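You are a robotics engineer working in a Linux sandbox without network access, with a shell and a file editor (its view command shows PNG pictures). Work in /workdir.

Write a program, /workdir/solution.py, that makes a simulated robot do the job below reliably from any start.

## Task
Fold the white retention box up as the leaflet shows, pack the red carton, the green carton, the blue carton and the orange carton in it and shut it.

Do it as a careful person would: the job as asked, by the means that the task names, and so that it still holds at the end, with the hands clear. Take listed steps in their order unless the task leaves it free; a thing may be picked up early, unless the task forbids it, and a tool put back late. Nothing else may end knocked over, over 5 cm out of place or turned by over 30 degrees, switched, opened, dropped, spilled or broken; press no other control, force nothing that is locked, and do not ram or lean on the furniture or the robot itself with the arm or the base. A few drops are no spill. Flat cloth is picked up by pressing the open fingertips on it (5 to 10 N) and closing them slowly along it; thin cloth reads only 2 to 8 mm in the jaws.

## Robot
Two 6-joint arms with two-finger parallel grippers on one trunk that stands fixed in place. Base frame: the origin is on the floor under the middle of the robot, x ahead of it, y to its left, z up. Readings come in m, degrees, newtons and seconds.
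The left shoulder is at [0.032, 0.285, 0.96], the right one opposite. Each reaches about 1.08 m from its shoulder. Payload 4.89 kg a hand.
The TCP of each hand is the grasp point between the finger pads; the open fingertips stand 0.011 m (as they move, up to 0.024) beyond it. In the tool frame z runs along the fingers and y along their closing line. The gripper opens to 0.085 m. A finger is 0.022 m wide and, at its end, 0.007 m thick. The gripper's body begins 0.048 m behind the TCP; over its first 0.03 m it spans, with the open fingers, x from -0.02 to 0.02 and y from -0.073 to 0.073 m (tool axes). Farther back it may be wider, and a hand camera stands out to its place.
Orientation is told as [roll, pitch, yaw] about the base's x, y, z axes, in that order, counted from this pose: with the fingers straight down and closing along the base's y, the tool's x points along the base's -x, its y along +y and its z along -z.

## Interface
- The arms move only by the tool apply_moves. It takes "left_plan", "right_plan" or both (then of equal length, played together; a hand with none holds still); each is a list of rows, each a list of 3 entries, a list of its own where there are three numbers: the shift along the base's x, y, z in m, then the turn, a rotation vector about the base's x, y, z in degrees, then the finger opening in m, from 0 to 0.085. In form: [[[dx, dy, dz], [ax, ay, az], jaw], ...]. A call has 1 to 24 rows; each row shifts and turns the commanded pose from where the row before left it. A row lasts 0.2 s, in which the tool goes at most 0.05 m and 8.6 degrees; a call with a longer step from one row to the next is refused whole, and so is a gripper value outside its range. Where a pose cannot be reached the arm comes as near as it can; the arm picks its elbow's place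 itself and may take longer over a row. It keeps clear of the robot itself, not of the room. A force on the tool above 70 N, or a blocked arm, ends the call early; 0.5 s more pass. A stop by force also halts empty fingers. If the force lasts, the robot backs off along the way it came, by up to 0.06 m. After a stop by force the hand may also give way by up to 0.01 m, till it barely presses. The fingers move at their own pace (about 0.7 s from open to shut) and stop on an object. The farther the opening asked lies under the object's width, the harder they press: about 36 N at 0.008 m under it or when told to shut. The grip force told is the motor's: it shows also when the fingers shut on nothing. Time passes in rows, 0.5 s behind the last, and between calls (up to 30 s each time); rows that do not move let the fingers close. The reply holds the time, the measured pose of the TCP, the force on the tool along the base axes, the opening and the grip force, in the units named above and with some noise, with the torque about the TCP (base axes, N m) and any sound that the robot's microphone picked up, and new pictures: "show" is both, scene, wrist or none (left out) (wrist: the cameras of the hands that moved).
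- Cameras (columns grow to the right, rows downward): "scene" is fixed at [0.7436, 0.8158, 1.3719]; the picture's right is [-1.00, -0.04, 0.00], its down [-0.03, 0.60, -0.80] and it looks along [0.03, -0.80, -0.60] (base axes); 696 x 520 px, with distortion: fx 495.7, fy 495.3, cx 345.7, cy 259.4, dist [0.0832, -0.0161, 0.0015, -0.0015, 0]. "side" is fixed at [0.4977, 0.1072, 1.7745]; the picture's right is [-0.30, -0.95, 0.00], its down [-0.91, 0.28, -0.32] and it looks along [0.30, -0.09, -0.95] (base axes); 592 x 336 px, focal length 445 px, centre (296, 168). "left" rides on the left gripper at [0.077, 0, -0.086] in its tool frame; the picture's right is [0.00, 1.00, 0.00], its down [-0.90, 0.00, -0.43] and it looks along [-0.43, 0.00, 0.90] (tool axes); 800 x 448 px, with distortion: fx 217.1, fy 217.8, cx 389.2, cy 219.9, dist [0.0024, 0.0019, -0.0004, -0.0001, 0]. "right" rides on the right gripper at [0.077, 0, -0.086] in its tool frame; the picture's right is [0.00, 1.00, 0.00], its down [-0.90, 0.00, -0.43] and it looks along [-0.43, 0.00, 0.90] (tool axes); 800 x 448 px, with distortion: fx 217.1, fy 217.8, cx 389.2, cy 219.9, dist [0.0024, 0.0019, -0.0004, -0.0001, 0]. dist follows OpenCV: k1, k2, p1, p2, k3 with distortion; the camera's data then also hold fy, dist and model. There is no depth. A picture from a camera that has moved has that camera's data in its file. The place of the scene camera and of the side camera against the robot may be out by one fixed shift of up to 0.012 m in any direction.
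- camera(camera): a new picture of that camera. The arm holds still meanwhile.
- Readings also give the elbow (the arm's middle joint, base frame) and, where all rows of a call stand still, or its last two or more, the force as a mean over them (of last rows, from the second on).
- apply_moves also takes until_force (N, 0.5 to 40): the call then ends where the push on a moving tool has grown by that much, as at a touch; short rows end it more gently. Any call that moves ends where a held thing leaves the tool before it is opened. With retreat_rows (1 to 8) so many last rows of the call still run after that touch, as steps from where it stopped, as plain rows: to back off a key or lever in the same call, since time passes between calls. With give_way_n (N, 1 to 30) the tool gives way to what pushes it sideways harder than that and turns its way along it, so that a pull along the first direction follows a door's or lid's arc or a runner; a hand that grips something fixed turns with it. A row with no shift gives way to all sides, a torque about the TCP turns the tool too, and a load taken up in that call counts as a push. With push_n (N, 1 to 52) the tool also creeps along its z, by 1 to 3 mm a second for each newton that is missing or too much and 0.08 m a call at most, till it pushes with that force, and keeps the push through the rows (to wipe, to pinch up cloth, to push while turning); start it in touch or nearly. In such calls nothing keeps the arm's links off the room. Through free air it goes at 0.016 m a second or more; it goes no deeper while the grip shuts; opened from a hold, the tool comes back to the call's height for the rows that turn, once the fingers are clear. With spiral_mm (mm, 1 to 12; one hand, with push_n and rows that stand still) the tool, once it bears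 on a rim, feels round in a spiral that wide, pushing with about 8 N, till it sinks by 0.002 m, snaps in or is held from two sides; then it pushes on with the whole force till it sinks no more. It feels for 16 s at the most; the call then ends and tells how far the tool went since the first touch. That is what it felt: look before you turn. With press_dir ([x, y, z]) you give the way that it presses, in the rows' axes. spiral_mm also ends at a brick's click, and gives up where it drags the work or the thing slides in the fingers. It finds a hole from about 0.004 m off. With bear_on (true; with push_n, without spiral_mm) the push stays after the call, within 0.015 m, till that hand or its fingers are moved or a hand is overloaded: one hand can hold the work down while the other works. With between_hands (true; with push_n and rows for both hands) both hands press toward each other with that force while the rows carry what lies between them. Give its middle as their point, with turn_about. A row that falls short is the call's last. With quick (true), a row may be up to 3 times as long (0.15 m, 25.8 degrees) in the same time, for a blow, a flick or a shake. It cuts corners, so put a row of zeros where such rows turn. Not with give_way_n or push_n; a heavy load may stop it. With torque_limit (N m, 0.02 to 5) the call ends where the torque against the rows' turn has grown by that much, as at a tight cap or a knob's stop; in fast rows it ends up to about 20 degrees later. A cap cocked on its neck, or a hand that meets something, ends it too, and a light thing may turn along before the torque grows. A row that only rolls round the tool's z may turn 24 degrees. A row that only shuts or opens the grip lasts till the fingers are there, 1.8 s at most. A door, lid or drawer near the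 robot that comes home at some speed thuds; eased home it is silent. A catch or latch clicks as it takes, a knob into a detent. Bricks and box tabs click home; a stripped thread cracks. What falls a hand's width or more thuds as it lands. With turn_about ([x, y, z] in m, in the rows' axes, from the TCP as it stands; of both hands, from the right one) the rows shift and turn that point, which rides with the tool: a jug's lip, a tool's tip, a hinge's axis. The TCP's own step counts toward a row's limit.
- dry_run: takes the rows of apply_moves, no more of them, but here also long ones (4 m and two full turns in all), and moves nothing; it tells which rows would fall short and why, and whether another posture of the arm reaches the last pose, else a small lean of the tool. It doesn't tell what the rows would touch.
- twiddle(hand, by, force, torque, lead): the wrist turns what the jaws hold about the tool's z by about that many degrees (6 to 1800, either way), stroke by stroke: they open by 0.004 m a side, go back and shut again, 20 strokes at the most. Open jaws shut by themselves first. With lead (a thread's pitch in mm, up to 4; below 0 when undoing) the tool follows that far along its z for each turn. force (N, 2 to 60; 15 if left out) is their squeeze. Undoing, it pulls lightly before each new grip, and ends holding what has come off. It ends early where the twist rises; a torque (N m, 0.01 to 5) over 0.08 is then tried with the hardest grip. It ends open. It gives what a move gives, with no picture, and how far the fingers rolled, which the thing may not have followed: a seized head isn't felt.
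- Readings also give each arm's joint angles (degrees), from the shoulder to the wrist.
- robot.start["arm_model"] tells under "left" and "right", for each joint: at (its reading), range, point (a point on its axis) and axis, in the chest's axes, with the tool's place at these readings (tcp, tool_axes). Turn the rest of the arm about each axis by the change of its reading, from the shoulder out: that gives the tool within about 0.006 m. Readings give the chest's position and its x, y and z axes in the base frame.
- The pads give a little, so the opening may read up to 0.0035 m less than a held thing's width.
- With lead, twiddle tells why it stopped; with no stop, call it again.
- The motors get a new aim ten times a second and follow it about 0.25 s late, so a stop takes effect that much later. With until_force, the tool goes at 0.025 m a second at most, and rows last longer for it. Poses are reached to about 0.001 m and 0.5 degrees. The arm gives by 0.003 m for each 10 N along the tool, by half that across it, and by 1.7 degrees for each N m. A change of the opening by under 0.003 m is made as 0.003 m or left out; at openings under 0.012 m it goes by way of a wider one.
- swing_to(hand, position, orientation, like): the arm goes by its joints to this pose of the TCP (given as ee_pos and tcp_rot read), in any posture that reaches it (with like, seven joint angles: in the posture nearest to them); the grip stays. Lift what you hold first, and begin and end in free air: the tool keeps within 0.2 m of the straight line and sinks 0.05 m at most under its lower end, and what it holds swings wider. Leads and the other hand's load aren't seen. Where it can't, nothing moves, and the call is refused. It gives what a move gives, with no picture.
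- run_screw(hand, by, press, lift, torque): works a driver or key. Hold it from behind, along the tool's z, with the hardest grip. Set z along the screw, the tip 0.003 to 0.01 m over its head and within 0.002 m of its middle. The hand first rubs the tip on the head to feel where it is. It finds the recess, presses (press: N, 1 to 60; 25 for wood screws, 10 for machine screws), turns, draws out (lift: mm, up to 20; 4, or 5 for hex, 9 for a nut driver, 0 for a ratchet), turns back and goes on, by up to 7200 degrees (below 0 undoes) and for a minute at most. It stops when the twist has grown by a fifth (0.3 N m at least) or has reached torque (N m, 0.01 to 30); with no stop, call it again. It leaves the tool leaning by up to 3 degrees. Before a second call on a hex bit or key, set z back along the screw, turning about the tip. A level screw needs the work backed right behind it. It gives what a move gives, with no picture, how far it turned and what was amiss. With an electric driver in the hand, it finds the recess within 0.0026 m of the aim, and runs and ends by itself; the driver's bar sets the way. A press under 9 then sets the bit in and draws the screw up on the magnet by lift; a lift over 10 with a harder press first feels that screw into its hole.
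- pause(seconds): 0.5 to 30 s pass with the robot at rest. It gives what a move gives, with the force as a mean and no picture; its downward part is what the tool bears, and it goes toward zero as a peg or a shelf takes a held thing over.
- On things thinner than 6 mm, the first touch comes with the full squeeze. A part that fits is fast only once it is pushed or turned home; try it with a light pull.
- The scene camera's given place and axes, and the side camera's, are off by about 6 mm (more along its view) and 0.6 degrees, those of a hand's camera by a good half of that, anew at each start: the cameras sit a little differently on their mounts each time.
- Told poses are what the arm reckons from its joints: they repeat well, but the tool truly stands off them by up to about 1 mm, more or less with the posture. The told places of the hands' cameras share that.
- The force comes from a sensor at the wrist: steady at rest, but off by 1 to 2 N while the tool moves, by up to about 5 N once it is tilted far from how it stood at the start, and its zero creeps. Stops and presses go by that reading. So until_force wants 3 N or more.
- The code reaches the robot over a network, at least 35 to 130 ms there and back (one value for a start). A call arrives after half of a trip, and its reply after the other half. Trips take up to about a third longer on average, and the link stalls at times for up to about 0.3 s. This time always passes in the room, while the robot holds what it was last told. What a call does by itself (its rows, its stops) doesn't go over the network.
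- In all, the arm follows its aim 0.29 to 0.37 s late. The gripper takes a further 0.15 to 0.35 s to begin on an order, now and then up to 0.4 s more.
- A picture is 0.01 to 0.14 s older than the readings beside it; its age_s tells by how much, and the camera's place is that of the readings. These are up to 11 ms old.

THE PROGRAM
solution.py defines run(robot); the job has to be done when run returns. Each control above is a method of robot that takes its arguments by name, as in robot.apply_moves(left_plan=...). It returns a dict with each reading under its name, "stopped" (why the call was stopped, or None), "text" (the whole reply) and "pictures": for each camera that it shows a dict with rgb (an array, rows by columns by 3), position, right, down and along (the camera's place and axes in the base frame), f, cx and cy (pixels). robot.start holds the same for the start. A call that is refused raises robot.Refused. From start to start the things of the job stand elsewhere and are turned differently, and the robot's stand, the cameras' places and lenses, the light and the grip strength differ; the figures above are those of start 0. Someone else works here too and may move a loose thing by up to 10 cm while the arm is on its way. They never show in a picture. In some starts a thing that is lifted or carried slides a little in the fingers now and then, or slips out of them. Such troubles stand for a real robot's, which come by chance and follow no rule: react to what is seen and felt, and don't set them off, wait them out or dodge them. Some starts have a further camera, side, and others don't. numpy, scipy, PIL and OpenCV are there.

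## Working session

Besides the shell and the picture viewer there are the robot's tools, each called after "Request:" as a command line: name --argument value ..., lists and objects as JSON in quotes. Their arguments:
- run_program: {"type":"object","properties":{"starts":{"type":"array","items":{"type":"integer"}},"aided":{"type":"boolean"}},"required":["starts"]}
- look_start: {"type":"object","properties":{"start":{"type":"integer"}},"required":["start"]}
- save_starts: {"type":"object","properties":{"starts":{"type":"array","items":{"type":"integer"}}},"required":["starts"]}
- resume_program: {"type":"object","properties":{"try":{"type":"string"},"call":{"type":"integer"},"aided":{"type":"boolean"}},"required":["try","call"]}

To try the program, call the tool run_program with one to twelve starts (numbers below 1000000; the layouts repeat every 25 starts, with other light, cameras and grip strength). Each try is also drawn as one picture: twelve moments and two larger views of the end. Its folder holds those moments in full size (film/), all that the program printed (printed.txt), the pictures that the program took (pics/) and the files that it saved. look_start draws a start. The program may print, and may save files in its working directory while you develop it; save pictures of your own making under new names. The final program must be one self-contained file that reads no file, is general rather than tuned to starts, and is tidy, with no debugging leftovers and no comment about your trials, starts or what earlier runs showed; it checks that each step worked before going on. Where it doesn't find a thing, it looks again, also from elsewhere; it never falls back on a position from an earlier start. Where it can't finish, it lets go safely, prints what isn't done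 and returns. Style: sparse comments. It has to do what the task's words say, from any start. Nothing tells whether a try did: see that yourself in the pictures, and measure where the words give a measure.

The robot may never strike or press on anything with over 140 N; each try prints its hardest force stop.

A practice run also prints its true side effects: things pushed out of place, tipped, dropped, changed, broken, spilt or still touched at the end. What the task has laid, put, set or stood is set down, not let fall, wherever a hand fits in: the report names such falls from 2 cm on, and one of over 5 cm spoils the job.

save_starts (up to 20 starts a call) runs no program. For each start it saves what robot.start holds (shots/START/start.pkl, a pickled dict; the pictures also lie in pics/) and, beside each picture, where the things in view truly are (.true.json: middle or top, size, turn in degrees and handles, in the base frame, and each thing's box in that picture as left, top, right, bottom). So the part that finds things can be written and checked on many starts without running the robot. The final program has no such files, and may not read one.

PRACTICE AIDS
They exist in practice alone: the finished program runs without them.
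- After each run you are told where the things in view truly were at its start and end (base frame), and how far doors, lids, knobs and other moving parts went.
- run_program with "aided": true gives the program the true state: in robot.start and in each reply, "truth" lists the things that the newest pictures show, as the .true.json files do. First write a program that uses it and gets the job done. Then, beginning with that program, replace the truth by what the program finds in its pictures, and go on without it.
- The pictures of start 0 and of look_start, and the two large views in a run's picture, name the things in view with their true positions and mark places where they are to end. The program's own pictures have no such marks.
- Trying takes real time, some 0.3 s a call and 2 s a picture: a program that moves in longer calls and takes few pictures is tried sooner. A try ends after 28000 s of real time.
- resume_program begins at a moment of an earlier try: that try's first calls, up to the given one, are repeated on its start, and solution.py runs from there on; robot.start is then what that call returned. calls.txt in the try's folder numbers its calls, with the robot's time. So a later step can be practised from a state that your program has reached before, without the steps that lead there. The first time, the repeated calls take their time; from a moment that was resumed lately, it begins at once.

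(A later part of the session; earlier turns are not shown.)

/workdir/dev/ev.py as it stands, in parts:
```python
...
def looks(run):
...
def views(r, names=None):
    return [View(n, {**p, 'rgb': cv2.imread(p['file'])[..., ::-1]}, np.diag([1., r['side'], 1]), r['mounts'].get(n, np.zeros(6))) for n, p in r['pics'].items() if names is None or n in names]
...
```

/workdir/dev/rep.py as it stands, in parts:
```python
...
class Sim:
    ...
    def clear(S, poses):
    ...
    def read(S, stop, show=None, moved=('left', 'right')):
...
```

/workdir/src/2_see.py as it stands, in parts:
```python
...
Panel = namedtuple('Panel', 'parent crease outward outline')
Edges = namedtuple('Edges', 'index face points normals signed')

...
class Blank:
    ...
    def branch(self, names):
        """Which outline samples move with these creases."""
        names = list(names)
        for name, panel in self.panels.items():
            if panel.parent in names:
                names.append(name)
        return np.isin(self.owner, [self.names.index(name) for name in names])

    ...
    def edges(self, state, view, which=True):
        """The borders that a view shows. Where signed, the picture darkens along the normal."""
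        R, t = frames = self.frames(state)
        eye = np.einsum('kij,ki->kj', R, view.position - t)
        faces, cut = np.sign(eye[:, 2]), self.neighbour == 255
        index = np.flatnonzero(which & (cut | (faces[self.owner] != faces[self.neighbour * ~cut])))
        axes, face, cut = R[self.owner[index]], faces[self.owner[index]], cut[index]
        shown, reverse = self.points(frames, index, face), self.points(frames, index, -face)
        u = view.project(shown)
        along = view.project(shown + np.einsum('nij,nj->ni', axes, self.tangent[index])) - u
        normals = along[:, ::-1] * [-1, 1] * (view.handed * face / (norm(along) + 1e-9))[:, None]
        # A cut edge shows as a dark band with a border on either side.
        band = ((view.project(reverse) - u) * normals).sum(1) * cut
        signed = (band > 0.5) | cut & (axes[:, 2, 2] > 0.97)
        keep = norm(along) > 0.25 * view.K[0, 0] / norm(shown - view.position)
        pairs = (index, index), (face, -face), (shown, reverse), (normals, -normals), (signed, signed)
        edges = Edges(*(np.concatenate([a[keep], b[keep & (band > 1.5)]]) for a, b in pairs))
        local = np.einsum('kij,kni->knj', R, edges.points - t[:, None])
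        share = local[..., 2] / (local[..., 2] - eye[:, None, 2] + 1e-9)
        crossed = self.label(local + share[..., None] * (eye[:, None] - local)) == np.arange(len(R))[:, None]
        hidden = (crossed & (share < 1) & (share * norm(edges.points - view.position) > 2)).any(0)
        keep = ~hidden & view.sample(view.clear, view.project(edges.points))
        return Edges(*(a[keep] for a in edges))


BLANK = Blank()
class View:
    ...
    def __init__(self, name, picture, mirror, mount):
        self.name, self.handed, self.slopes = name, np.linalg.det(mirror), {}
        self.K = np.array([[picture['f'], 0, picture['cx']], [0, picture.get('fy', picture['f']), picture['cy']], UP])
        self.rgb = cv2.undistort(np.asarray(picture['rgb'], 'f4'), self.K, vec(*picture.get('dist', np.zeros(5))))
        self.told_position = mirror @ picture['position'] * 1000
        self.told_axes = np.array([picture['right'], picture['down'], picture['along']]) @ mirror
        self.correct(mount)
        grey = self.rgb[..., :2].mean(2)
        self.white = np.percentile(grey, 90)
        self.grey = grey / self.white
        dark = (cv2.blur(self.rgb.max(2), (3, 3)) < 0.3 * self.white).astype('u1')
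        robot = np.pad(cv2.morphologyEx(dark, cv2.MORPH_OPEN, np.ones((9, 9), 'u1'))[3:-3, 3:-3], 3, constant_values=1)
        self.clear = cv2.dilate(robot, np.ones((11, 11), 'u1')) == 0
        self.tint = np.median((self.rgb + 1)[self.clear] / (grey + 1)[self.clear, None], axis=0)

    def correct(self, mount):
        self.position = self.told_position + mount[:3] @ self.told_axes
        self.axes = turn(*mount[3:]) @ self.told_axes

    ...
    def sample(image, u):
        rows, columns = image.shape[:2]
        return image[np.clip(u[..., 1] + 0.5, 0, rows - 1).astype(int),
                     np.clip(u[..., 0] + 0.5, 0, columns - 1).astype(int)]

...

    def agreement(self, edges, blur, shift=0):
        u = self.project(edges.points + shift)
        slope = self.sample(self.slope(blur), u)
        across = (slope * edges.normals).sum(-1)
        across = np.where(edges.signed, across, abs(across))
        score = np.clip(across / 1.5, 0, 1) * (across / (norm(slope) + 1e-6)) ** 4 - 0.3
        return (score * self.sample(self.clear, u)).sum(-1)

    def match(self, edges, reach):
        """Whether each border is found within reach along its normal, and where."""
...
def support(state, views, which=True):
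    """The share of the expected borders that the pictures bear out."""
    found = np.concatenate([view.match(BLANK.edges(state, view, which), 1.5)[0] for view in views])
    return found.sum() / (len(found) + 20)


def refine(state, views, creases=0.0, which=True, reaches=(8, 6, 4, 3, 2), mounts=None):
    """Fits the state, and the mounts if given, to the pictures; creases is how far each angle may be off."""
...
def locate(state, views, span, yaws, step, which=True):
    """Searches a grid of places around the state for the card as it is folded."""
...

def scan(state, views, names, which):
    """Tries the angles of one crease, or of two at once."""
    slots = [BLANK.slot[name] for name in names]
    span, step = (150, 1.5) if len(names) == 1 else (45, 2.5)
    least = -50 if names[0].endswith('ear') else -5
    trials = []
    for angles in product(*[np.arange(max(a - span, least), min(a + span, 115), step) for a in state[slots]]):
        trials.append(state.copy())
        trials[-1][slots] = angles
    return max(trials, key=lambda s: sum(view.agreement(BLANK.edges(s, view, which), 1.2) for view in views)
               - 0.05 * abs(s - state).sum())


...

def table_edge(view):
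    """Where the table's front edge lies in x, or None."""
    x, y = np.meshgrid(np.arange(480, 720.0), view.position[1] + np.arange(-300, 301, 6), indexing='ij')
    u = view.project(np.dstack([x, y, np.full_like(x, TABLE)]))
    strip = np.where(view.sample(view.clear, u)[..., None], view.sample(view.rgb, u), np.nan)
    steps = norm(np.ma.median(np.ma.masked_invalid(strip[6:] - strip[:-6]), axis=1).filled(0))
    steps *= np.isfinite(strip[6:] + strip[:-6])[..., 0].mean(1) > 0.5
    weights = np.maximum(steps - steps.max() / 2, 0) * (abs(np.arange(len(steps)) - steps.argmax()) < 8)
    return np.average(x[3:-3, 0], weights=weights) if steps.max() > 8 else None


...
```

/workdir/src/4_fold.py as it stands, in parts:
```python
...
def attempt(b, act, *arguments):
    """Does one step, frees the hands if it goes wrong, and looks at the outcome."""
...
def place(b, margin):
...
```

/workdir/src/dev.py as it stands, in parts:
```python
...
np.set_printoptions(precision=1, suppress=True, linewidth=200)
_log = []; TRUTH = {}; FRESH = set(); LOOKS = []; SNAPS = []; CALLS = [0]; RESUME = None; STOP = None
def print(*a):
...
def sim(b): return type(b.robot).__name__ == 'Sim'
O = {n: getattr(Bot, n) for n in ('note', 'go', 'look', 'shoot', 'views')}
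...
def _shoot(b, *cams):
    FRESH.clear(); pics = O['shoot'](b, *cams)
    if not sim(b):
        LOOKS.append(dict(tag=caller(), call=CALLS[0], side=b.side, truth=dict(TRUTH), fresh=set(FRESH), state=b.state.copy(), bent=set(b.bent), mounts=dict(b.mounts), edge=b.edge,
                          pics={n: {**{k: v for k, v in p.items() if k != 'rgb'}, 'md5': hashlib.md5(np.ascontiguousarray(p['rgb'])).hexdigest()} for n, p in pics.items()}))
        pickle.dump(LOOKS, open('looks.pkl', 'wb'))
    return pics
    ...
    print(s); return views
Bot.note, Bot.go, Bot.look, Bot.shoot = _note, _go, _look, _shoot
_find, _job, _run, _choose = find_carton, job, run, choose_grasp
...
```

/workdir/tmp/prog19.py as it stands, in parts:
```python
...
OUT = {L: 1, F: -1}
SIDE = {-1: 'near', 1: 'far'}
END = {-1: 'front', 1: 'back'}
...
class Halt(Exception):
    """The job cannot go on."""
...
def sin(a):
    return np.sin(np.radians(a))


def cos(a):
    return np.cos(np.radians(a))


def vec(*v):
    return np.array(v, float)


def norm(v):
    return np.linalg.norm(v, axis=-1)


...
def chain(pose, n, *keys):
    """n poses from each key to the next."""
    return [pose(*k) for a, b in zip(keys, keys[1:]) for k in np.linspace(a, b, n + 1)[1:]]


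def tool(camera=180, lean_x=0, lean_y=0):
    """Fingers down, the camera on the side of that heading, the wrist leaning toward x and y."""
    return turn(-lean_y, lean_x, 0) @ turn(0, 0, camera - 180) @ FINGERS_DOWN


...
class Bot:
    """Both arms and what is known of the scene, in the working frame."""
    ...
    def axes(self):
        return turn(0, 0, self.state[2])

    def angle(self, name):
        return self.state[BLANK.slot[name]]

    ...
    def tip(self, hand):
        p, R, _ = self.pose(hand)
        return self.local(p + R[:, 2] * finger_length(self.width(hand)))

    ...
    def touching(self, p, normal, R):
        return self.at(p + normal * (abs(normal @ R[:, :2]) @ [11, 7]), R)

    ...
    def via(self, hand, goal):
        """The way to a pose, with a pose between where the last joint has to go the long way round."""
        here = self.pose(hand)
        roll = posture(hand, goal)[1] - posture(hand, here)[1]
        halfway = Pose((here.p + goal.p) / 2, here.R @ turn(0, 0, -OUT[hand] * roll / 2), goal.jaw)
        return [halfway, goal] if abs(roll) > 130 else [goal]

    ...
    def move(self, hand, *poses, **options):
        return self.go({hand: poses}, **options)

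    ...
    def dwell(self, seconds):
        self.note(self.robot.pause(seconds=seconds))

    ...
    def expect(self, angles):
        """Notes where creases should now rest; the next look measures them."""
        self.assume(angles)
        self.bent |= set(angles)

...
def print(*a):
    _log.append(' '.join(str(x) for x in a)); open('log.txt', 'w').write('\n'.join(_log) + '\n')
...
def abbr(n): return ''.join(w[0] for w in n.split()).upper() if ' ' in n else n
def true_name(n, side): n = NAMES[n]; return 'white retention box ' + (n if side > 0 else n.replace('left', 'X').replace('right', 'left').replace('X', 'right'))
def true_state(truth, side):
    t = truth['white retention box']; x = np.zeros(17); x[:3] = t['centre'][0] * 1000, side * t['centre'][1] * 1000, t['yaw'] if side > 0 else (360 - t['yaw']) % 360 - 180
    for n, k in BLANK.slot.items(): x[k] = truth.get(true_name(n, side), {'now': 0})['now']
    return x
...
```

View /workdir/tmp/a.png

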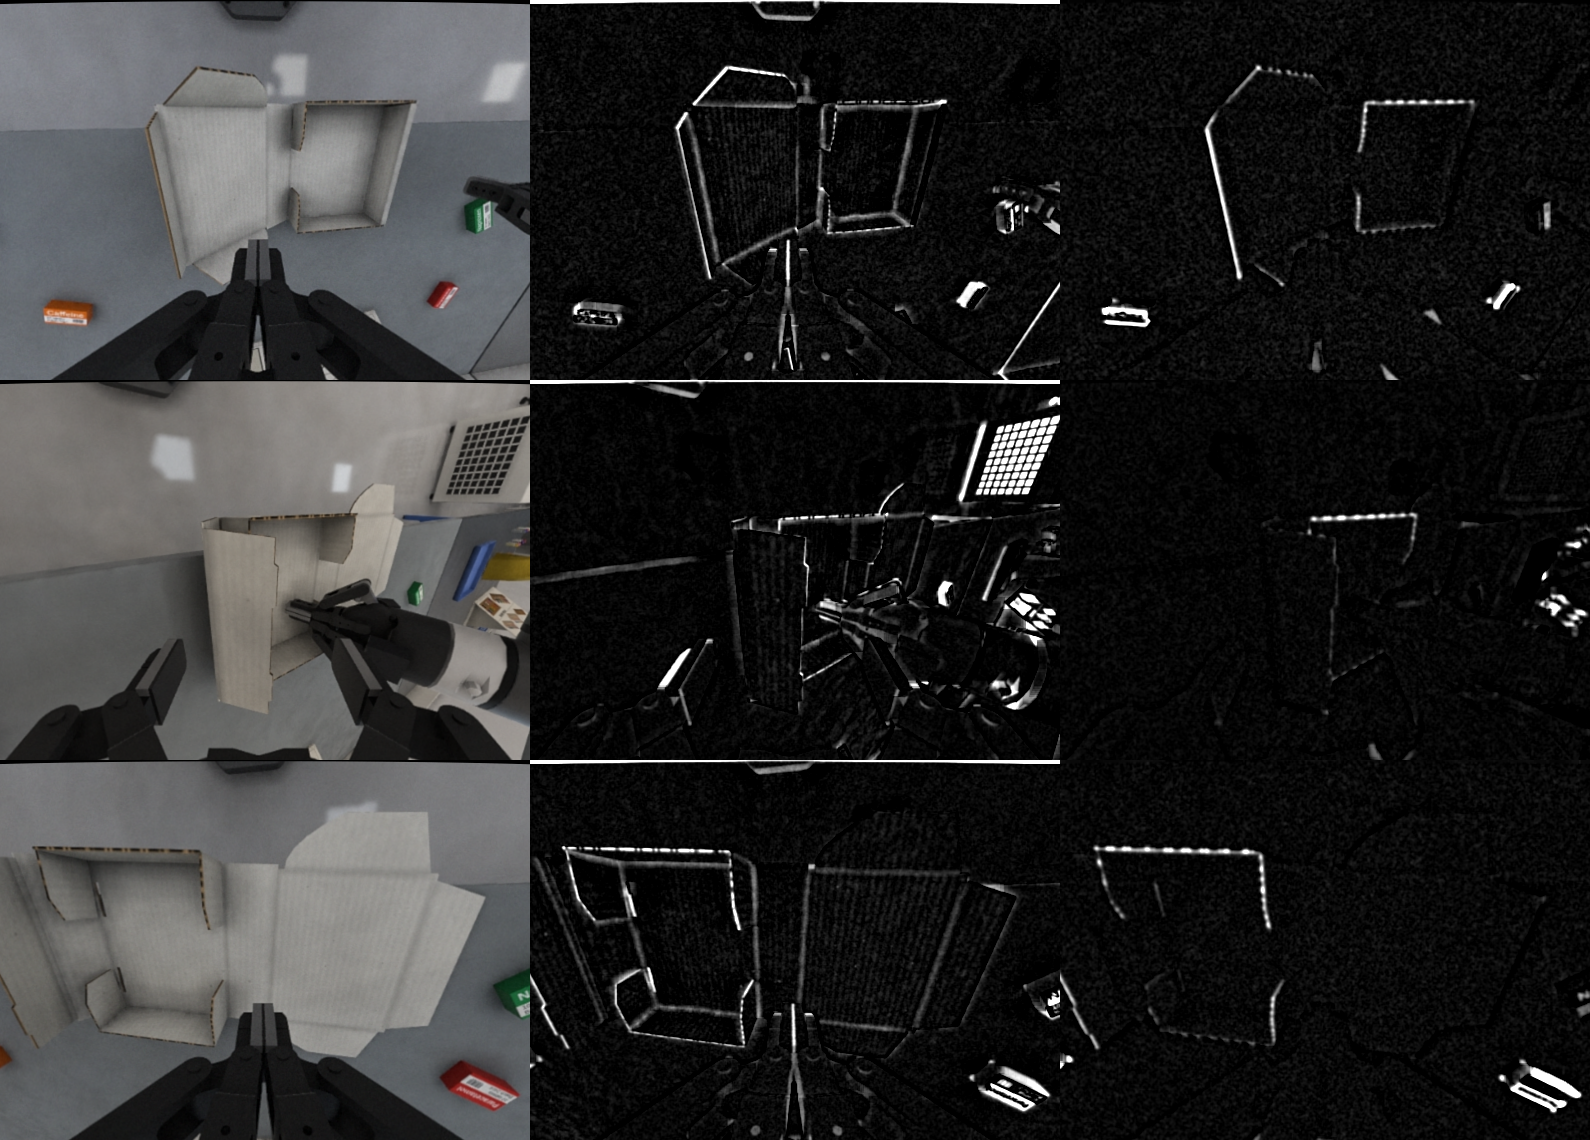

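```bash
cd /workdir/src; python - <<'E'
s=open('2_see.py').read()
s=s.replace("Edges = namedtuple('Edges', 'index face points normals signed')","Edges = namedtuple('Edges', 'index face points normals signed band')")
s=s.replace("        # A cut edge shows as a dark band with a border on either side.","        # A cut edge shows as a tan band with a border on either side.")
s=s.replace("(normals, -normals), (signed, signed)\n","(normals, -normals), (signed, signed), (band, band)\n")
s=s.replace("""        self.tint = np.median((self.rgb + 1)[self.clear] / (grey + 1)[self.clear, None], axis=0)
""","""        self.tint = np.median((self.rgb + 1)[self.clear] / (grey + 1)[self.clear, None], axis=0)
        warmth = cv2.GaussianBlur(self.rgb / self.tint @ [1, 0, -1] / self.white, (0, 0), 1.2)
        self.tan = cv2.morphologyEx(warmth, cv2.MORPH_TOPHAT, np.ones((11, 11), 'u1'))
        self.tan -= 2 * np.median(self.tan)
""")
s=s.replace("""    def agreement(self, edges, blur, shift=0):
""","""    def bands(self, edges, u):
        \"\"\"How fully each cut edge shows its colour.\"\"\"
        middle = u + edges.normals * edges.band[:, None] / 2
        return np.clip(self.sample(self.tan, middle) / (0.02 * edges.band.clip(1, 5)), 0, 1)

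    def agreement(self, edges, blur, shift=0):
""")
s=s.replace("""        score = np.clip(across / 1.5, 0, 1) * (across / (norm(slope) + 1e-6)) ** 4 - 0.3
        return (score * self.sample(self.clear, u)).sum(-1)
""","""        score = np.clip(across / 1.5, 0, 1) * (across / (norm(slope) + 1e-6)) ** 4 - 0.3
        score = np.where(edges.band > 1.2, 1.5 * self.bands(edges, u) + score / 2 - 0.3, score)
        return (score * self.sample(self.clear, u)).sum(-1)
""")
a=s.index("def scan("); z=s.index("def table_edge")
s=s[:a]+'''def scan(state, views, names, expected):
    """Tries the angles of one crease, or of two at once."""
    slots, which = [BLANK.slot[name] for name in names], BLANK.branch(names)
    span, step = (180, 1.5) if len(names) == 1 else (24, 2)
    least = -60 if names[0].endswith(('ear', 'wing')) else -4
    trials = []
    for angles in product(*[np.arange(max(a - span, least), min(a + span, 115), step) for a in state[slots]]):
        trials.append(state.copy())
        trials[-1][slots] = angles
    return max([state] + trials, key=lambda s: sum(view.agreement(BLANK.edges(s, view, which), 1.2) for view in views)
               - np.sqrt(abs(s - expected)[slots]).sum())


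def track(state, views, bent):
    """The card's new state, or None; bent names the creases whose angles are in doubt."""
    steady = ~BLANK.branch(bent)
    fit = refine(state, views, which=steady)
    for span, yaws, step in ((16, range(-6, 7, 2), 4), (120, range(-32, 33, 4), 8)):
        if support(fit, views, steady) < 0.62:
            fit = max(fit, locate(state, views, (span, span), yaws, step, steady),
                      key=lambda s: support(s, views, steady))
    if support(fit, views, steady) < 0.45:
        return None
    singles = [[name] for name in BLANK.names if name in bent]
    pairs = [pair for pair in (['front', 'top'], ['top', 'inner'], ['back', 'lid']) if bent >= set(pair)]
    for names in singles + pairs + singles:
        fit = scan(fit, views, names, state)
    return refine(fit, views, [4 if name in bent else 0.3 for name in BLANK.slot], reaches=(4, 3, 2))


'''+s[z:]
open('2_see.py','w').write(s)
E
cd ../dev; cat > e3.py <<'E'
from ev import *
for run in sys.argv[1:]:
    R = looks(run); mine = None; print('==', run); last = None
    for r in R:
        if r['tag'] in ('survey', 'search', 'spot', 'calibrate', 'slide_flat') or not r['mounts'][L].any(): continue
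        V = views(r, (L, F)); x = r['state'].copy()
        if mine is not None:
            for n, k in BLANK.slot.items():
                if x[k] != round(x[k]): x[k] = mine[k]
        t = time.process_time(); y = track(x, V, r['bent']); tr = true_state(r['truth'], r['side'])
        if y is None: print(r['i'], r['tag'], 'FAILED'); continue
        mine = y; s = '%d %s %.2f %.0fs %s' % (r['i'], r['tag'], support(y, V), time.process_time() - t, (y - tr)[:3])
        bad = abs(y - tr)[:3].max() > 2
        for n, k in BLANK.slot.items():
            known = true_name(n, r['side']) in r['fresh']
            if n in r['bent'] or known and abs(tr[k] - y[k]) > 3: s += ' %s=%.0f' % (abbr(n), y[k]) + ('(%.0f)' % tr[k] if known else ''); bad = True
        if bad: print(s)
E
python e3.py 036_start0 036_start19 > ../tmp/o1 & python e3.py 036_start5; wait; cat ../tmp/o1
```

```text
== 036_start5
12 attempt 0.94 0s [ 1.1  0.  -0. ] far=16
14 attempt 0.82 1s [1.6 0.9 0.1] near=86 NFE=-23(-23) NBE=-23(-23) far=85 FFE=-16(-16) FBE=-15(-16)
16 attempt 0.82 1s [ 1.3  0.7 -0. ] far=89 FFE=-23(-22) FBE=-22(-22)
18 attempt 0.83 1s [ 1.6  0.3 -0.3] near=84 NFE=87(87) far=81 FFE=93(92)
20 attempt 0.86 1s [1.  0.4 0.4] near=69 NBE=-16(-17) far=85(84) FBE=92
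21 attempt 0.67 1s [ 2.1  0.7 -0.1]
22 hold 0.59 1s [ 2.1  1.1 -0.1] far=85(90)
23 attempt 0.70 1s [ 0.9  0.5 -0.3] near=85 NBE=89(89)
25 hold 0.74 0s [0.8 0.  0.2] far=86(90)
26 fold_front 0.70 0s [ 0.9 -0.2  0.1] front=49(48) far=86(90)
27 tuck 0.71 1s [1.7 0.2 0.1] front=52(52) top=44(55) inner=31(17) far=86(90) FFE=93(90)
28 attempt 0.78 0s [0.8 0.3 0.4] front=90(90)
30 attempt 0.74 1s [1.  0.4 0.2] back=36 lid=1(0)
32 attempt 0.74 2s [0.7 0.4 0.1] back=35 lid=1(0) flap=58(57) NW=55(55) FW=-61
34 attempt 0.74 1s [ 1.2  0.  -0.1] back=35 lid=1(-0) flap=58(57)
38 pack 0.74 0s [ 1.1  0.2 -0.1] FW=-61(61)
40 pack 0.73 0s [ 1.3  0.1 -0.1] FW=-61(61)
42 pack 0.71 0s [ 1.5 -0.2 -0.1] FW=-61(61)
44 pack 0.72 0s [ 1.8 -0.2 -0.1] FW=-61(61)
45 attempt 0.60 3s [ 3.3  0.  -0.3] back=90 lid=84(86) NW=90(-10) FW=90(-10)
46 attempt 0.63 1s [ 2.5  1.5 -0.9] lid=84(88) NW=90(-13) FW=90(-13)
== 036_start0
15 attempt 0.94 0s [-0.5  1.   0.2] far=15
16 hold 0.88 0s [-0.   1.2  0.1] near=-2(1)
17 attempt 0.83 1s [-0.1  1.1  0.2] near=86 NFE=-21(-21) NBE=-21(-21) far=87 FFE=-28(-28) FBE=-27(-28)
19 attempt 0.82 1s [-0.9  0.6 -0.1] near=84 NFE=89(89) far=85 FFE=89(88)
21 attempt 0.84 1s [-0.8  0.8  0.1] near=70 NBE=76(75) far=83 FBE=89(89)
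23 attempt 0.85 1s [-0.8  0.7  0.2] near=71 NBE=90(89)
25 hold 0.74 0s [-0.7  0.9 -0.1] far=84(88)
26 fold_front 0.70 0s [-0.2  1.1 -0.2] front=48(47) far=84(88)
27 tuck FAILED
28 attempt 0.60 2s [-1.7  1.1 -0.6] front=53(52) top=43(49) inner=31(25)
29 hold 0.49 1s [-0.2  1.1 -0.3] top=43(49) inner=31(25) near=71(86) far=85(88)
30 attempt 0.62 2s [-1.4  0.6  0.4] front=54(52) top=42(49) inner=31(25)
31 attempt 0.65 0s [-0.9  0.5  0.3] top=42(49) inner=31(25)
32 hold 0.57 1s [-0.1  0.4  0.3] top=42(49) inner=31(25) near=72(86)
33 attempt 0.65 2s [-1.1  0.8  0. ] front=54(52) top=43(49) inner=31(25)
== 036_start19
15 attempt 0.92 0s [-0.6 -1.5  0.3] far=16
19 attempt 0.81 1s [ 0.2 -0.8  0. ] near=86 NFE=-22(-22) NBE=-21(-22) far=86 FFE=-26(-26) FBE=-25(-26)
21 attempt 0.83 1s [-0.  -0.8 -0.1] near=93 NFE=-35(-35) NBE=-35(-35) far=91 FFE=-33(-32) FBE=-32(-32)
23 attempt 0.82 1s [ 0.3 -1.2 -0.4] near=83 NFE=89(89) far=84 FFE=89(88)
25 attempt 0.82 1s [ 0.3 -0.6 -0.7] near=85 NBE=89(89) far=79 FBE=90(90)
27 fold_front 0.73 0s [ 0.6 -0.5  0.2] front=48(47)
28 attempt 0.73 1s [ 0.4 -1.1  0. ] front=55(52) top=18(34) inner=31(16)
29 attempt 0.65 0s [ 0.4 -1.  -0.2] top=18(34) inner=31(16)
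30 attempt 0.64 0s [ 0.7 -1.3 -0.2] top=18(34) inner=31(16)
31 attempt 0.66 0s [ 0.3 -1.1 -0.3] front=55(52) top=18(34) inner=30(16)
32 attempt 0.67 0s [ 0.1 -1.4 -0.5] front=54(51) top=18(34) inner=31(16)
33 attempt 0.65 0s [ 0.4 -1.  -0.3] front=54(51) top=18(34) inner=30(16)
34 attempt 0.67 0s [ 0.1 -1.1 -0. ] front=54(51) top=18(34) inner=30(16)
```

```bash
cd /workdir/src; python - <<'E'
s=open('dev.py').read()
s=s.replace("""    FRESH.clear(); pics = O['shoot'](b, *cams)
""","""    FRESH.clear(); pics = O['shoot'](b, *cams)
    if TRUTH and not sim(b) and FULL and b.mounts[L].any(): O['shoot'](b, 'scene')
""")
s=s.replace("RESUME = None; STOP = None","RESUME = None; STOP = None; FULL = True")
s=s.replace("Bot.note, Bot.go,","""def spy(b, tag, names, hand=None, cams=('scene', L, F)):
    FRESH.clear(); O['shoot'](b, *cams); tr = true_state(TRUTH, b.side)
    print('  spy', tag, CALLS[0], tr[:3], *['%s=%.0f' % (abbr(n), tr[BLANK.slot[n]]) for n in names if true_name(n, b.side) in FRESH], *(('tip', b.tip(hand), 'F', b.axes.T @ b.mirror @ b.reading[b.real[hand] + '_contact_force']) if hand else ()))
Bot.note, Bot.go,""")
open('dev.py','w').write(s)
s=open('build').read()
s=s.replace("    if 'stop' in opts","    if 'exp' in opts: src += open('/workdir/src/%s.py' % opts['exp']).read()\n    if 'stop' in opts")
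open('build','w').write(s)
E
cat > x1.py <<'E'
def fold_ear(b, hand, sx, top):
    sy = OUT[hand]; name = f'{SIDE[sx]} {END[sy]} ear'; start = b.angle(name); N = [name, SIDE[sx]]
    def pose(a, jaw, z=33, lead=0):
        return b.at(vec(sx * (91.4 - 45 * sin(a)), sy * (73.2 + 45 * cos(a)), z), tool(90 * sy + sx * sy * (a + lead) + 180 * (sx < 0)), jaw)
    b.expect({name: 88, SIDE[sx]: 87}); lead = 6 if sy < 0 else 12
    b.move(hand, *b.via(hand, pose(start, 45, 90)), pose(start, 45), still=2)
    b.move(hand, pose(start, 6), still=2); spy(b, 'shut', N, hand)
    at = start
    for a in (10, 50, 90, 125, 146):
        b.move(hand, *[pose(q, 6, lead=lead) for q in np.linspace(at, a, 6)[1:]]); at = a; spy(b, 'a=%d' % a, N, hand)
    b.dwell(1.5)
    for a, l in ((120, lead / 2), (90, 0)):
        b.move(hand, *[pose(q, 6, lead=l) for q in np.linspace(at, a, 6)[1:]]); at = a; spy(b, 'a=%d' % a, N, hand)
    b.move(hand, pose(90, 25), still=2)
    b.move(hand, pose(90, 25, 90)); spy(b, 'free', N, hand)
_fold = fold
def fold(b, act, least, margin=15): place(b, margin); attempt(b, act, list(least), 0)
E
./build dev exp=x1 resume=036_start19:3 stop=5
```

```text
/workdir/runs/036_start19 call 134
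```

Request:
resume_program --try "036_start19" --call 134 --aided true

```text
start 19: the program ran to its end; ended at 385 s after 178 calls; force stops 0; side effects: none; picture: runs/037_start19/film.png
truly, at the start (base frame, m): white retention box middle [0.749, -0.095, 0.741], turned -2.0 degrees; red carton middle [0.802, 0.389, 0.75], turned -116.0 degrees; white retention box inside top [0.749, -0.093, 0.743], turned -2.0 degrees; green carton middle [0.833, 0.281, 0.75], turned 128.0 degrees; blue carton middle [0.67, -0.389, 0.75], turned -167.0 degrees; orange carton middle [0.922, -0.333, 0.75], turned 96.0 degrees; white retention box left front ear middle [0.628, -0.194, 0.741], turned to -0.0 degrees (shut 90.0, open 0.0); white retention box left lid wing middle [0.648, 0.113, 0.741], turned to 0.0 degrees (shut 90.0, open 0.0); white retention box left back ear middle [0.634, 0.011, 0.741], turned to 0.0 degrees (shut 90.0, open 0.0); white retention box inner wall middle [0.744, -0.257, 0.741], turned to -0.0 degrees (shut 90.0, open 0.0); white retention box wall top middle [0.745, -0.228, 0.741], turned to -0.0 degrees (shut 90.0, open 0.0); white retention box front wall middle [0.746, -0.198, 0.741], turned to -0.0 degrees (shut 90.0, open 0.0); white retention box left side middle [0.631, -0.091, 0.741], turned to -0.0 degrees (shut 90.0, open 0.0); white retention box lid middle [0.755, 0.106, 0.741], turned to 0.0 degrees (shut 90.0, open 0.0); white retention box lid flap middle [0.758, 0.2, 0.741], turned to 0.0 degrees (shut 90.0, open 0.0); white retention box back wall middle [0.752, 0.008, 0.741], turned to -0.0 degrees (shut 90.0, open 0.0)
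truly, at the end (base frame, m): white retention box middle [0.63, -0.019, 0.741], turned -1.0 degrees; red carton middle [0.802, 0.389, 0.75], turned -116.0 degrees; white retention box inside top [0.63, -0.018, 0.743], turned -1.0 degrees; green carton middle [0.661, 0.401, 0.75], turned 128.0 degrees; blue carton middle [0.67, -0.389, 0.75], turned -167.0 degrees; orange carton middle [0.84, -0.397, 0.75], turned 96.0 degrees; white retention box left front ear middle [0.566, -0.096, 0.768], turned to 81.0 degrees (shut 90.0, open 0.0); white retention box right front ear middle [0.69, -0.099, 0.767], turned to 80.2 degrees (shut 90.0, open 0.0); white retention box front wall middle [0.628, -0.123, 0.742], turned to 0.1 degrees (shut 90.0, open 0.0); white retention box wall top middle [0.628, -0.153, 0.742], turned to 0.0 degrees (shut 90.0, open 0.0); white retention box lid middle [0.633, 0.182, 0.742], turned to -0.0 degrees (shut 90.0, open 0.0); white retention box inner wall middle [0.627, -0.182, 0.742], turned to 0.0 degrees (shut 90.0, open 0.0); white retention box back wall middle [0.631, 0.084, 0.742], turned to 0.0 degrees (shut 90.0, open 0.0); white retention box left back ear middle [0.568, 0.057, 0.768], turned to 85.7 degrees (shut 90.0, open 0.0); white retention box right back ear middle [0.692, 0.055, 0.767], turned to 85.9 degrees (shut 90.0, open 0.0); white retention box left lid wing middle [0.526, 0.187, 0.742], turned to 0.0 degrees (shut 90.0, open 0.0)
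truly, parts that move: white retention box left front ear turns from 90 (shut) to 0 (open) degrees: -0 at the start, -67.4 to 145 on the way, 81 at the end; white retention box left lid wing turns from 90 (shut) to 0 (open) degrees: 0 at the start, 0 to 0 on the way, 0 at the end; white retention box left back ear turns from 90 (shut) to 0 (open) degrees: 0 at the start, -67.3 to 151.3 on the way, 85.7 at the end; white retention box inner wall turns from 90 (shut) to 0 (open) degrees: -0 at the start, -0 to 0.1 on the way, 0 at the end; white retention box wall top turns from 90 (shut) to 0 (open) degrees: -0 at the start, -0 to -0 on the way, 0 at the end; white retention box front wall turns from 90 (shut) to 0 (open) degrees: -0 at the start, -0.1 to 1.7 on the way, 0.1 at the end; white retention box left side turns from 90 (shut) to 0 (open) degrees: -0 at the start, -0.6 to 157.6 on the way, 89.4 at the end; white retention box lid turns from 90 (shut) to 0 (open) degrees: 0 at the start, -0.2 to 0.1 on the way, -0 at the end
```

```bash
cd /workdir; ./show 037_start19 3 | grep -v '^ \.'
```

```text
== step 3 fold the front ears in call 0
L0 hold t=245 [625.8 -21. -1.1] sup 0.82 err [-0.2 -1. -0.1]
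 spy shut 10 [626. -20. -1.] NFE=-35 near=92 tip [-117.5 -110.5 33.2] F [0.1 -0.3 0.]
 spy a=10 14 [627. -20. -1.] NFE=8 near=91 tip [-83.5 -117.4 33.] F [-0.3 -0.5 -0.4]
 spy a=50 18 [627. -20. -1.] NFE=48 near=90 tip [-56.4 -102.6 32.8] F [0.2 -0.9 0.7]
 spy a=90 22 [627. -20. -1.] NFE=89 near=90 tip [-46. -72.8 32.7] F [-0.4 -0.9 -0.2]
 spy a=125 26 [627. -20. -1.] NFE=124 near=89 tip [-54.8 -47.8 33.2] F [0.5 -0.4 0.1]
 spy a=146 30 [627. -20. -1.] NFE=145 near=88 tip [-65.9 -35.3 32.5] F [0.8 -0.2 0.6]
 spy a=120 35 [627. -20. -1.] NFE=118 near=87 tip [-52.3 -50.7 32.9] F [0.3 -0.3 0.2]
 spy a=90 39 [627. -20. -1.] NFE=88 near=86 tip [-46.9 -72.9 33.5] F [0.5 0. 0.2]
 spy free 44 [627. -20. -1.] NFE=81 near=86 tip [-46.4 -73.7 90.1] F [-0.2 -0.2 -0.4]
 spy shut 49 [627. -20. -1.] FFE=-32 far=92 tip [115.8 -111.2 33.4] F [0.1 -0.1 0.2]
 spy a=10 53 [627. -20. -1.] FFE=10 far=92 tip [83.4 -117.8 32.8] F [0.7 -0.1 0.1]
 spy a=50 57 [627. -20. -1.] FFE=50 far=91 tip [57.6 -101.3 33.1] F [0.7 -0.6 -0.3]
 spy a=90 61 [627. -20. -1.] FFE=89 far=91 tip [46.2 -73.1 32.9] F [0.1 -0.9 0.6]
 spy a=125 65 [628. -20. -1.] FFE=122 far=90 tip [54.4 -47.7 33.1] F [0.3 -0.3 0.3]
 spy a=146 69 [628. -20. -1.] FFE=144 far=90 tip [66.5 -36.2 33.2] F [0.1 -0.1 0.4]
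 spy a=120 74 [628. -20. -1.] FFE=117 far=88 tip [52.1 -50.7 33.2] F [0.2 -0.2 0.1]
 spy a=90 78 [628. -20. -1.] FFE=88 far=88 tip [46.7 -73.3 33.] F [0.1 0.1 0.1]
 spy free 83 [628. -20. -1.] FFE=80 far=88 tip [46.2 -73.3 90.1] F [0. -0.2 0.]
L1 attempt t=308 [627.5 -20.9 -1.3] sup 0.81 err [-0.5 -0.9 -0.3] near=86 NFE=81(81) far=87 FFE=81(80)
== step 4 fold the back ears in call 89
L2 hold t=317 [628.1 -20.9 -1.3] sup 0.74 err [0.1 -0.9 -0.3]
 spy shut 99 [628. -20. -1.] FBE=-32 far=88 tip [115.3 111.3 33.6] F [-0.5 -0. -0.9]
 spy a=10 103 [629. -20. -1.] FBE=18 far=84 tip [82. 115.8 33.9] F [-5.2 -4.6 2.7]
 spy a=50 107 [629. -19. -1.] FBE=54 far=88 tip [57.4 100.8 33.6] F [-1.2 -8.1 3.1]
 spy a=90 111 [629. -19. 0.] FBE=94 far=89 tip [48.5 73.1 33.5] F [3.1 -7. 2.3]
 spy a=125 115 [628. -18. 1.] FBE=131 far=92 tip [55.9 49.5 32.] F [6.1 -4.2 -0.1]
 spy a=146 119 [627. -18. 1.] FBE=153 far=92 tip [67.9 40.5 32.2] F [10.9 8.4 -0.6]
 spy a=120 124 [628. -19. 1.] FBE=125 far=92 tip [51.9 51.1 31.7] F [8.3 8.4 -0.9]
 spy a=90 128 [629. -20. 0.] FBE=92 far=91 tip [46. 73.1 32.2] F [6.6 7.9 -0.8]
 spy free 133 [629. -20. 0.] FBE=86 far=92 tip [46.3 73.2 89.9] F [-0.2 0.7 -0.6]
 spy shut 138 [629. -20. 0.] NBE=-29 near=86 tip [-117.1 110.4 33.4] F [0.1 -0.3 -0.8]
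 spy a=10 142 [629. -20. 0.] NBE=13 near=88 tip [-83.8 116.9 32.8] F [-0.5 -2.2 0.7]
 spy a=50 146 [629. -20. 0.] NBE=51 near=90 tip [-56.3 102. 33.] F [0.4 -1.7 -0.5]
 spy a=90 150 [629. -20. 0.] NBE=90 near=88 tip [-46.1 73.4 34.] F [2. -1.7 0.3]
 spy a=125 154 [629. -20. 0.] NBE=126 near=88 tip [-54.2 46. 34.] F [1.8 -2.7 1.8]
 spy a=146 158 [630. -19. 0.] NBE=151 near=91 tip [-67.7 33.7 32.4] F [-1. -11.4 1.3]
 spy a=120 163 [630. -19. -1.] NBE=121 near=90 tip [-51.2 51.5 32.7] F [1.8 -10.4 -1.3]
 spy a=90 167 [630. -19. -1.] NBE=90 near=89 tip [-45.4 74.6 33.2] F [3.4 -3.2 2.4]
 spy free 172 [630. -19. -1.] NBE=86 near=89 tip [-46.2 73. 90.] F [-0.4 -0.3 -1.7]
L3 attempt t=384 [629.8 -20.5 -1.1] sup 0.81 err [-0.2 -1.5 -0.1] near=89 NBE=86(86) far=91 FBE=87(86)
```

```bash
cd /workdir/src; cat > x2.py <<'E'
def sweep(b):
    def pose(wall, top, inner, r, lean, gap=0):
        angles = np.cumsum([wall, top, inner])
        normal = vec(0, -sin(angles[2]), -cos(angles[2]))
        p = vec(-30, -76.5 - cos(angles) @ [53.1, 6.8, r], 1.5 + sin(angles) @ [53.1, 6.8, r])
        return b.touching(p + normal * (1.5 + gap), normal, tool(180, 0, -lean))
    N = ['front', 'top', 'inner', 'near', 'far', 'near front ear', 'far front ear']
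    b.move(F, b.at(vec(-60, -215, 130), tool(180, -10, -25)), b.at(vec(-70, -215, 70), tool(180, -20, -35)), pose(40, 0, 0, 39, 56, 12), pose(44, 0, 0, 39, 56))
    keys = [(44, 0, 0, 39, 56), (90, 0, 0, 32, 42), (90, 25, 4, 21.5, 34), (90, 50, 8, 11, 26), (90, 66, 9.3, 11.7, 19), (90, 81, 10.7, 12.3, 12), (90, 97, 12, 13, 5), (90, 97, 14, 26, 5), (90, 97, 23, 30, 5), (90, 97, 32, 34, 5)]
    for a, c in zip(keys, keys[1:]):
        b.move(F, *chain(pose, 4, a, c)); spy(b, c, N, F)
        if norm(vec(*b.reading[b.real[F] + '_contact_force'])) > 45: break
    raise Halt('end')
E
./build dev exp=x2 resume=036_start19:5 stop=6
```

```text
/workdir/runs/036_start19 call 184
```

Request:
resume_program --try "036_start19" --call 184 --aided true

```text
start 19: the program ran to its end; ended at 427 s after 46 calls; force stops 0; side effects: none; picture: runs/038_start19/film.png
truly, at the start (base frame, m): white retention box middle [0.749, -0.095, 0.741], turned -2.0 degrees; red carton middle [0.802, 0.389, 0.75], turned -116.0 degrees; white retention box inside top [0.749, -0.093, 0.743], turned -2.0 degrees; green carton middle [0.833, 0.281, 0.75], turned 128.0 degrees; blue carton middle [0.67, -0.389, 0.75], turned -167.0 degrees; orange carton middle [0.922, -0.333, 0.75], turned 96.0 degrees; white retention box left front ear middle [0.628, -0.194, 0.741], turned to -0.0 degrees (shut 90.0, open 0.0); white retention box left lid wing middle [0.648, 0.113, 0.741], turned to 0.0 degrees (shut 90.0, open 0.0); white retention box left back ear middle [0.634, 0.011, 0.741], turned to 0.0 degrees (shut 90.0, open 0.0); white retention box inner wall middle [0.744, -0.257, 0.741], turned to -0.0 degrees (shut 90.0, open 0.0); white retention box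 wall top middle [0.745, -0.228, 0.741], turned to -0.0 degrees (shut 90.0, open 0.0); white retention box front wall middle [0.746, -0.198, 0.741], turned to -0.0 degrees (shut 90.0, open 0.0); white retention box left side middle [0.631, -0.091, 0.741], turned to -0.0 degrees (shut 90.0, open 0.0); white retention box lid middle [0.755, 0.106, 0.741], turned to 0.0 degrees (shut 90.0, open 0.0); white retention box lid flap middle [0.758, 0.2, 0.741], turned to 0.0 degrees (shut 90.0, open 0.0); white retention box back wall middle [0.752, 0.008, 0.741], turned to -0.0 degrees (shut 90.0, open 0.0)
truly, at the end (base frame, m): white retention box middle [0.629, 0.034, 0.741], turned -4.0 degrees; red carton middle [0.802, 0.389, 0.75], turned -116.0 degrees; white retention box inside top [0.629, 0.036, 0.743], turned -4.0 degrees; green carton middle [0.661, 0.401, 0.75], turned 128.0 degrees; blue carton middle [0.67, -0.389, 0.75], turned -167.0 degrees; orange carton middle [0.84, -0.397, 0.75], turned 96.0 degrees; white retention box lid flap middle [0.651, 0.328, 0.742], turned to 0.0 degrees (shut 90.0, open 0.0); white retention box right lid wing middle [0.751, 0.23, 0.742], turned to 1.1 degrees (shut 90.0, open 0.0); white retention box lid middle [0.644, 0.235, 0.741], turned to 0.0 degrees (shut 90.0, open 0.0); white retention box right back ear middle [0.699, 0.102, 0.77], turned to 89.7 degrees (shut 90.0, open 0.0); white retention box left lid wing middle [0.537, 0.246, 0.741], turned to 0.0 degrees (shut 90.0, open 0.0); white retention box inner wall middle [0.621, -0.07, 0.816], turned to 14.2 degrees (shut 90.0, open 0.0); white retention box back wall middle [0.637, 0.137, 0.741], turned to -0.0 degrees (shut 90.0, open 0.0); white retention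 box wall top middle [0.621, -0.075, 0.787], turned to 33.5 degrees (shut 90.0, open 0.0); white retention box left back ear middle [0.57, 0.112, 0.77], turned to 88.8 degrees (shut 90.0, open 0.0); white retention box right front ear middle [0.688, -0.045, 0.77], turned to 88.1 degrees (shut 90.0, open 0.0)
truly, parts that move: white retention box left front ear turns from 90 (shut) to 0 (open) degrees: -0 at the start, -35.8 to 153.2 on the way, 88.9 at the end; white retention box left lid wing turns from 90 (shut) to 0 (open) degrees: 0 at the start, 0 to 0 on the way, 0 at the end; white retention box left back ear turns from 90 (shut) to 0 (open) degrees: 0 at the start, -35 to 153.2 on the way, 88.8 at the end; white retention box inner wall turns from 90 (shut) to 0 (open) degrees: -0 at the start, -0 to 32.2 on the way, 14.2 at the end; white retention box wall top turns from 90 (shut) to 0 (open) degrees: -0 at the start, -0 to 63.7 on the way, 33.5 at the end; white retention box front wall turns from 90 (shut) to 0 (open) degrees: -0 at the start, -0 to 92.4 on the way, 52.7 at the end; white retention box left side turns from 90 (shut) to 0 (open) degrees: -0 at the start, -0 to 92.5 on the way, 85.3 at the end; white retention box lid turns from 90 (shut) to 0 (open) degrees: 0 at the start, -0.2 to 0 on the way, 0 at the end
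```

```bash
cd /workdir; ./show 038_start19 5 | grep -v '^ \.'; ls runs/038_start19/pics | tail -12 | tr '\n' ' '
```

```text
== step 5 fold and lock the front wall call 0
L0 hold t=385 [627.1 -21.7 -1.7] sup 0.82 err [0.1 -0.7 -0.7]
L1 fold_front t=402 [628.2 -21.6 -1.8] sup 0.77 err [0.2 -0.6 0.2] front=48(47)
 spy (90, 0, 0, 32, 42) 18 [628. -21. -2.] front=86 top=4 inner=3 near=85 far=79 NFE=89 FFE=88 tip [-30.8 -83.2 93.2] F [1.9 -0.5 0.]
 spy (90, 25, 4, 21.5, 34) 22 [628. -21. -2.] front=91 top=11 inner=9 near=84 far=79 NFE=101 FFE=95 tip [-29.7 -67.8 82.9] F [2.5 -2. 2.6]
 spy (90, 50, 8, 11, 26) 26 [628. -21. -2.] front=92 top=30 inner=12 near=84 far=79 NFE=114 FFE=101 tip [-29.1 -63. 69.8] F [1.5 -2.2 8.9]
 spy (90, 66, 9.3, 11.7, 19) 30 [628. -21. -2.] front=92 top=54 inner=11 near=84 far=81 NFE=115 FFE=103 tip [-29.5 -59.4 62.6] F [2.9 -2.4 9.3]
 spy (90, 81, 10.7, 12.3, 12) 34 [628. -21. -2.] front=92 top=59 inner=11 near=84 far=82 NFE=117 FFE=105 tip [-29.6 -58.4 61.] F [1.5 -7. 14.7]
 spy (90, 97, 12, 13, 5) 38 [628. -21. -2.] front=92 top=64 inner=13 near=84 far=83 NFE=115 FFE=107 tip [-29.4 -57.8 59.3] F [-0.8 -13.9 28.7]
 spy (90, 97, 14, 26, 5) 42 [629. -19. -2.] front=92 top=58 inner=32 near=84 far=84 NFE=112 FFE=107 tip [-28.6 -47.2 57.5] F [-1.7 -24.2 47.5]
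Stopped: end. Not done: fold and lock the front wall.
260_scene.json 260_scene.png 261_left.json 261_left.png 262_right.json 262_right.png 264_scene.json 264_scene.png 265_left.json 265_left.png 266_right.json 266_right.png 
```

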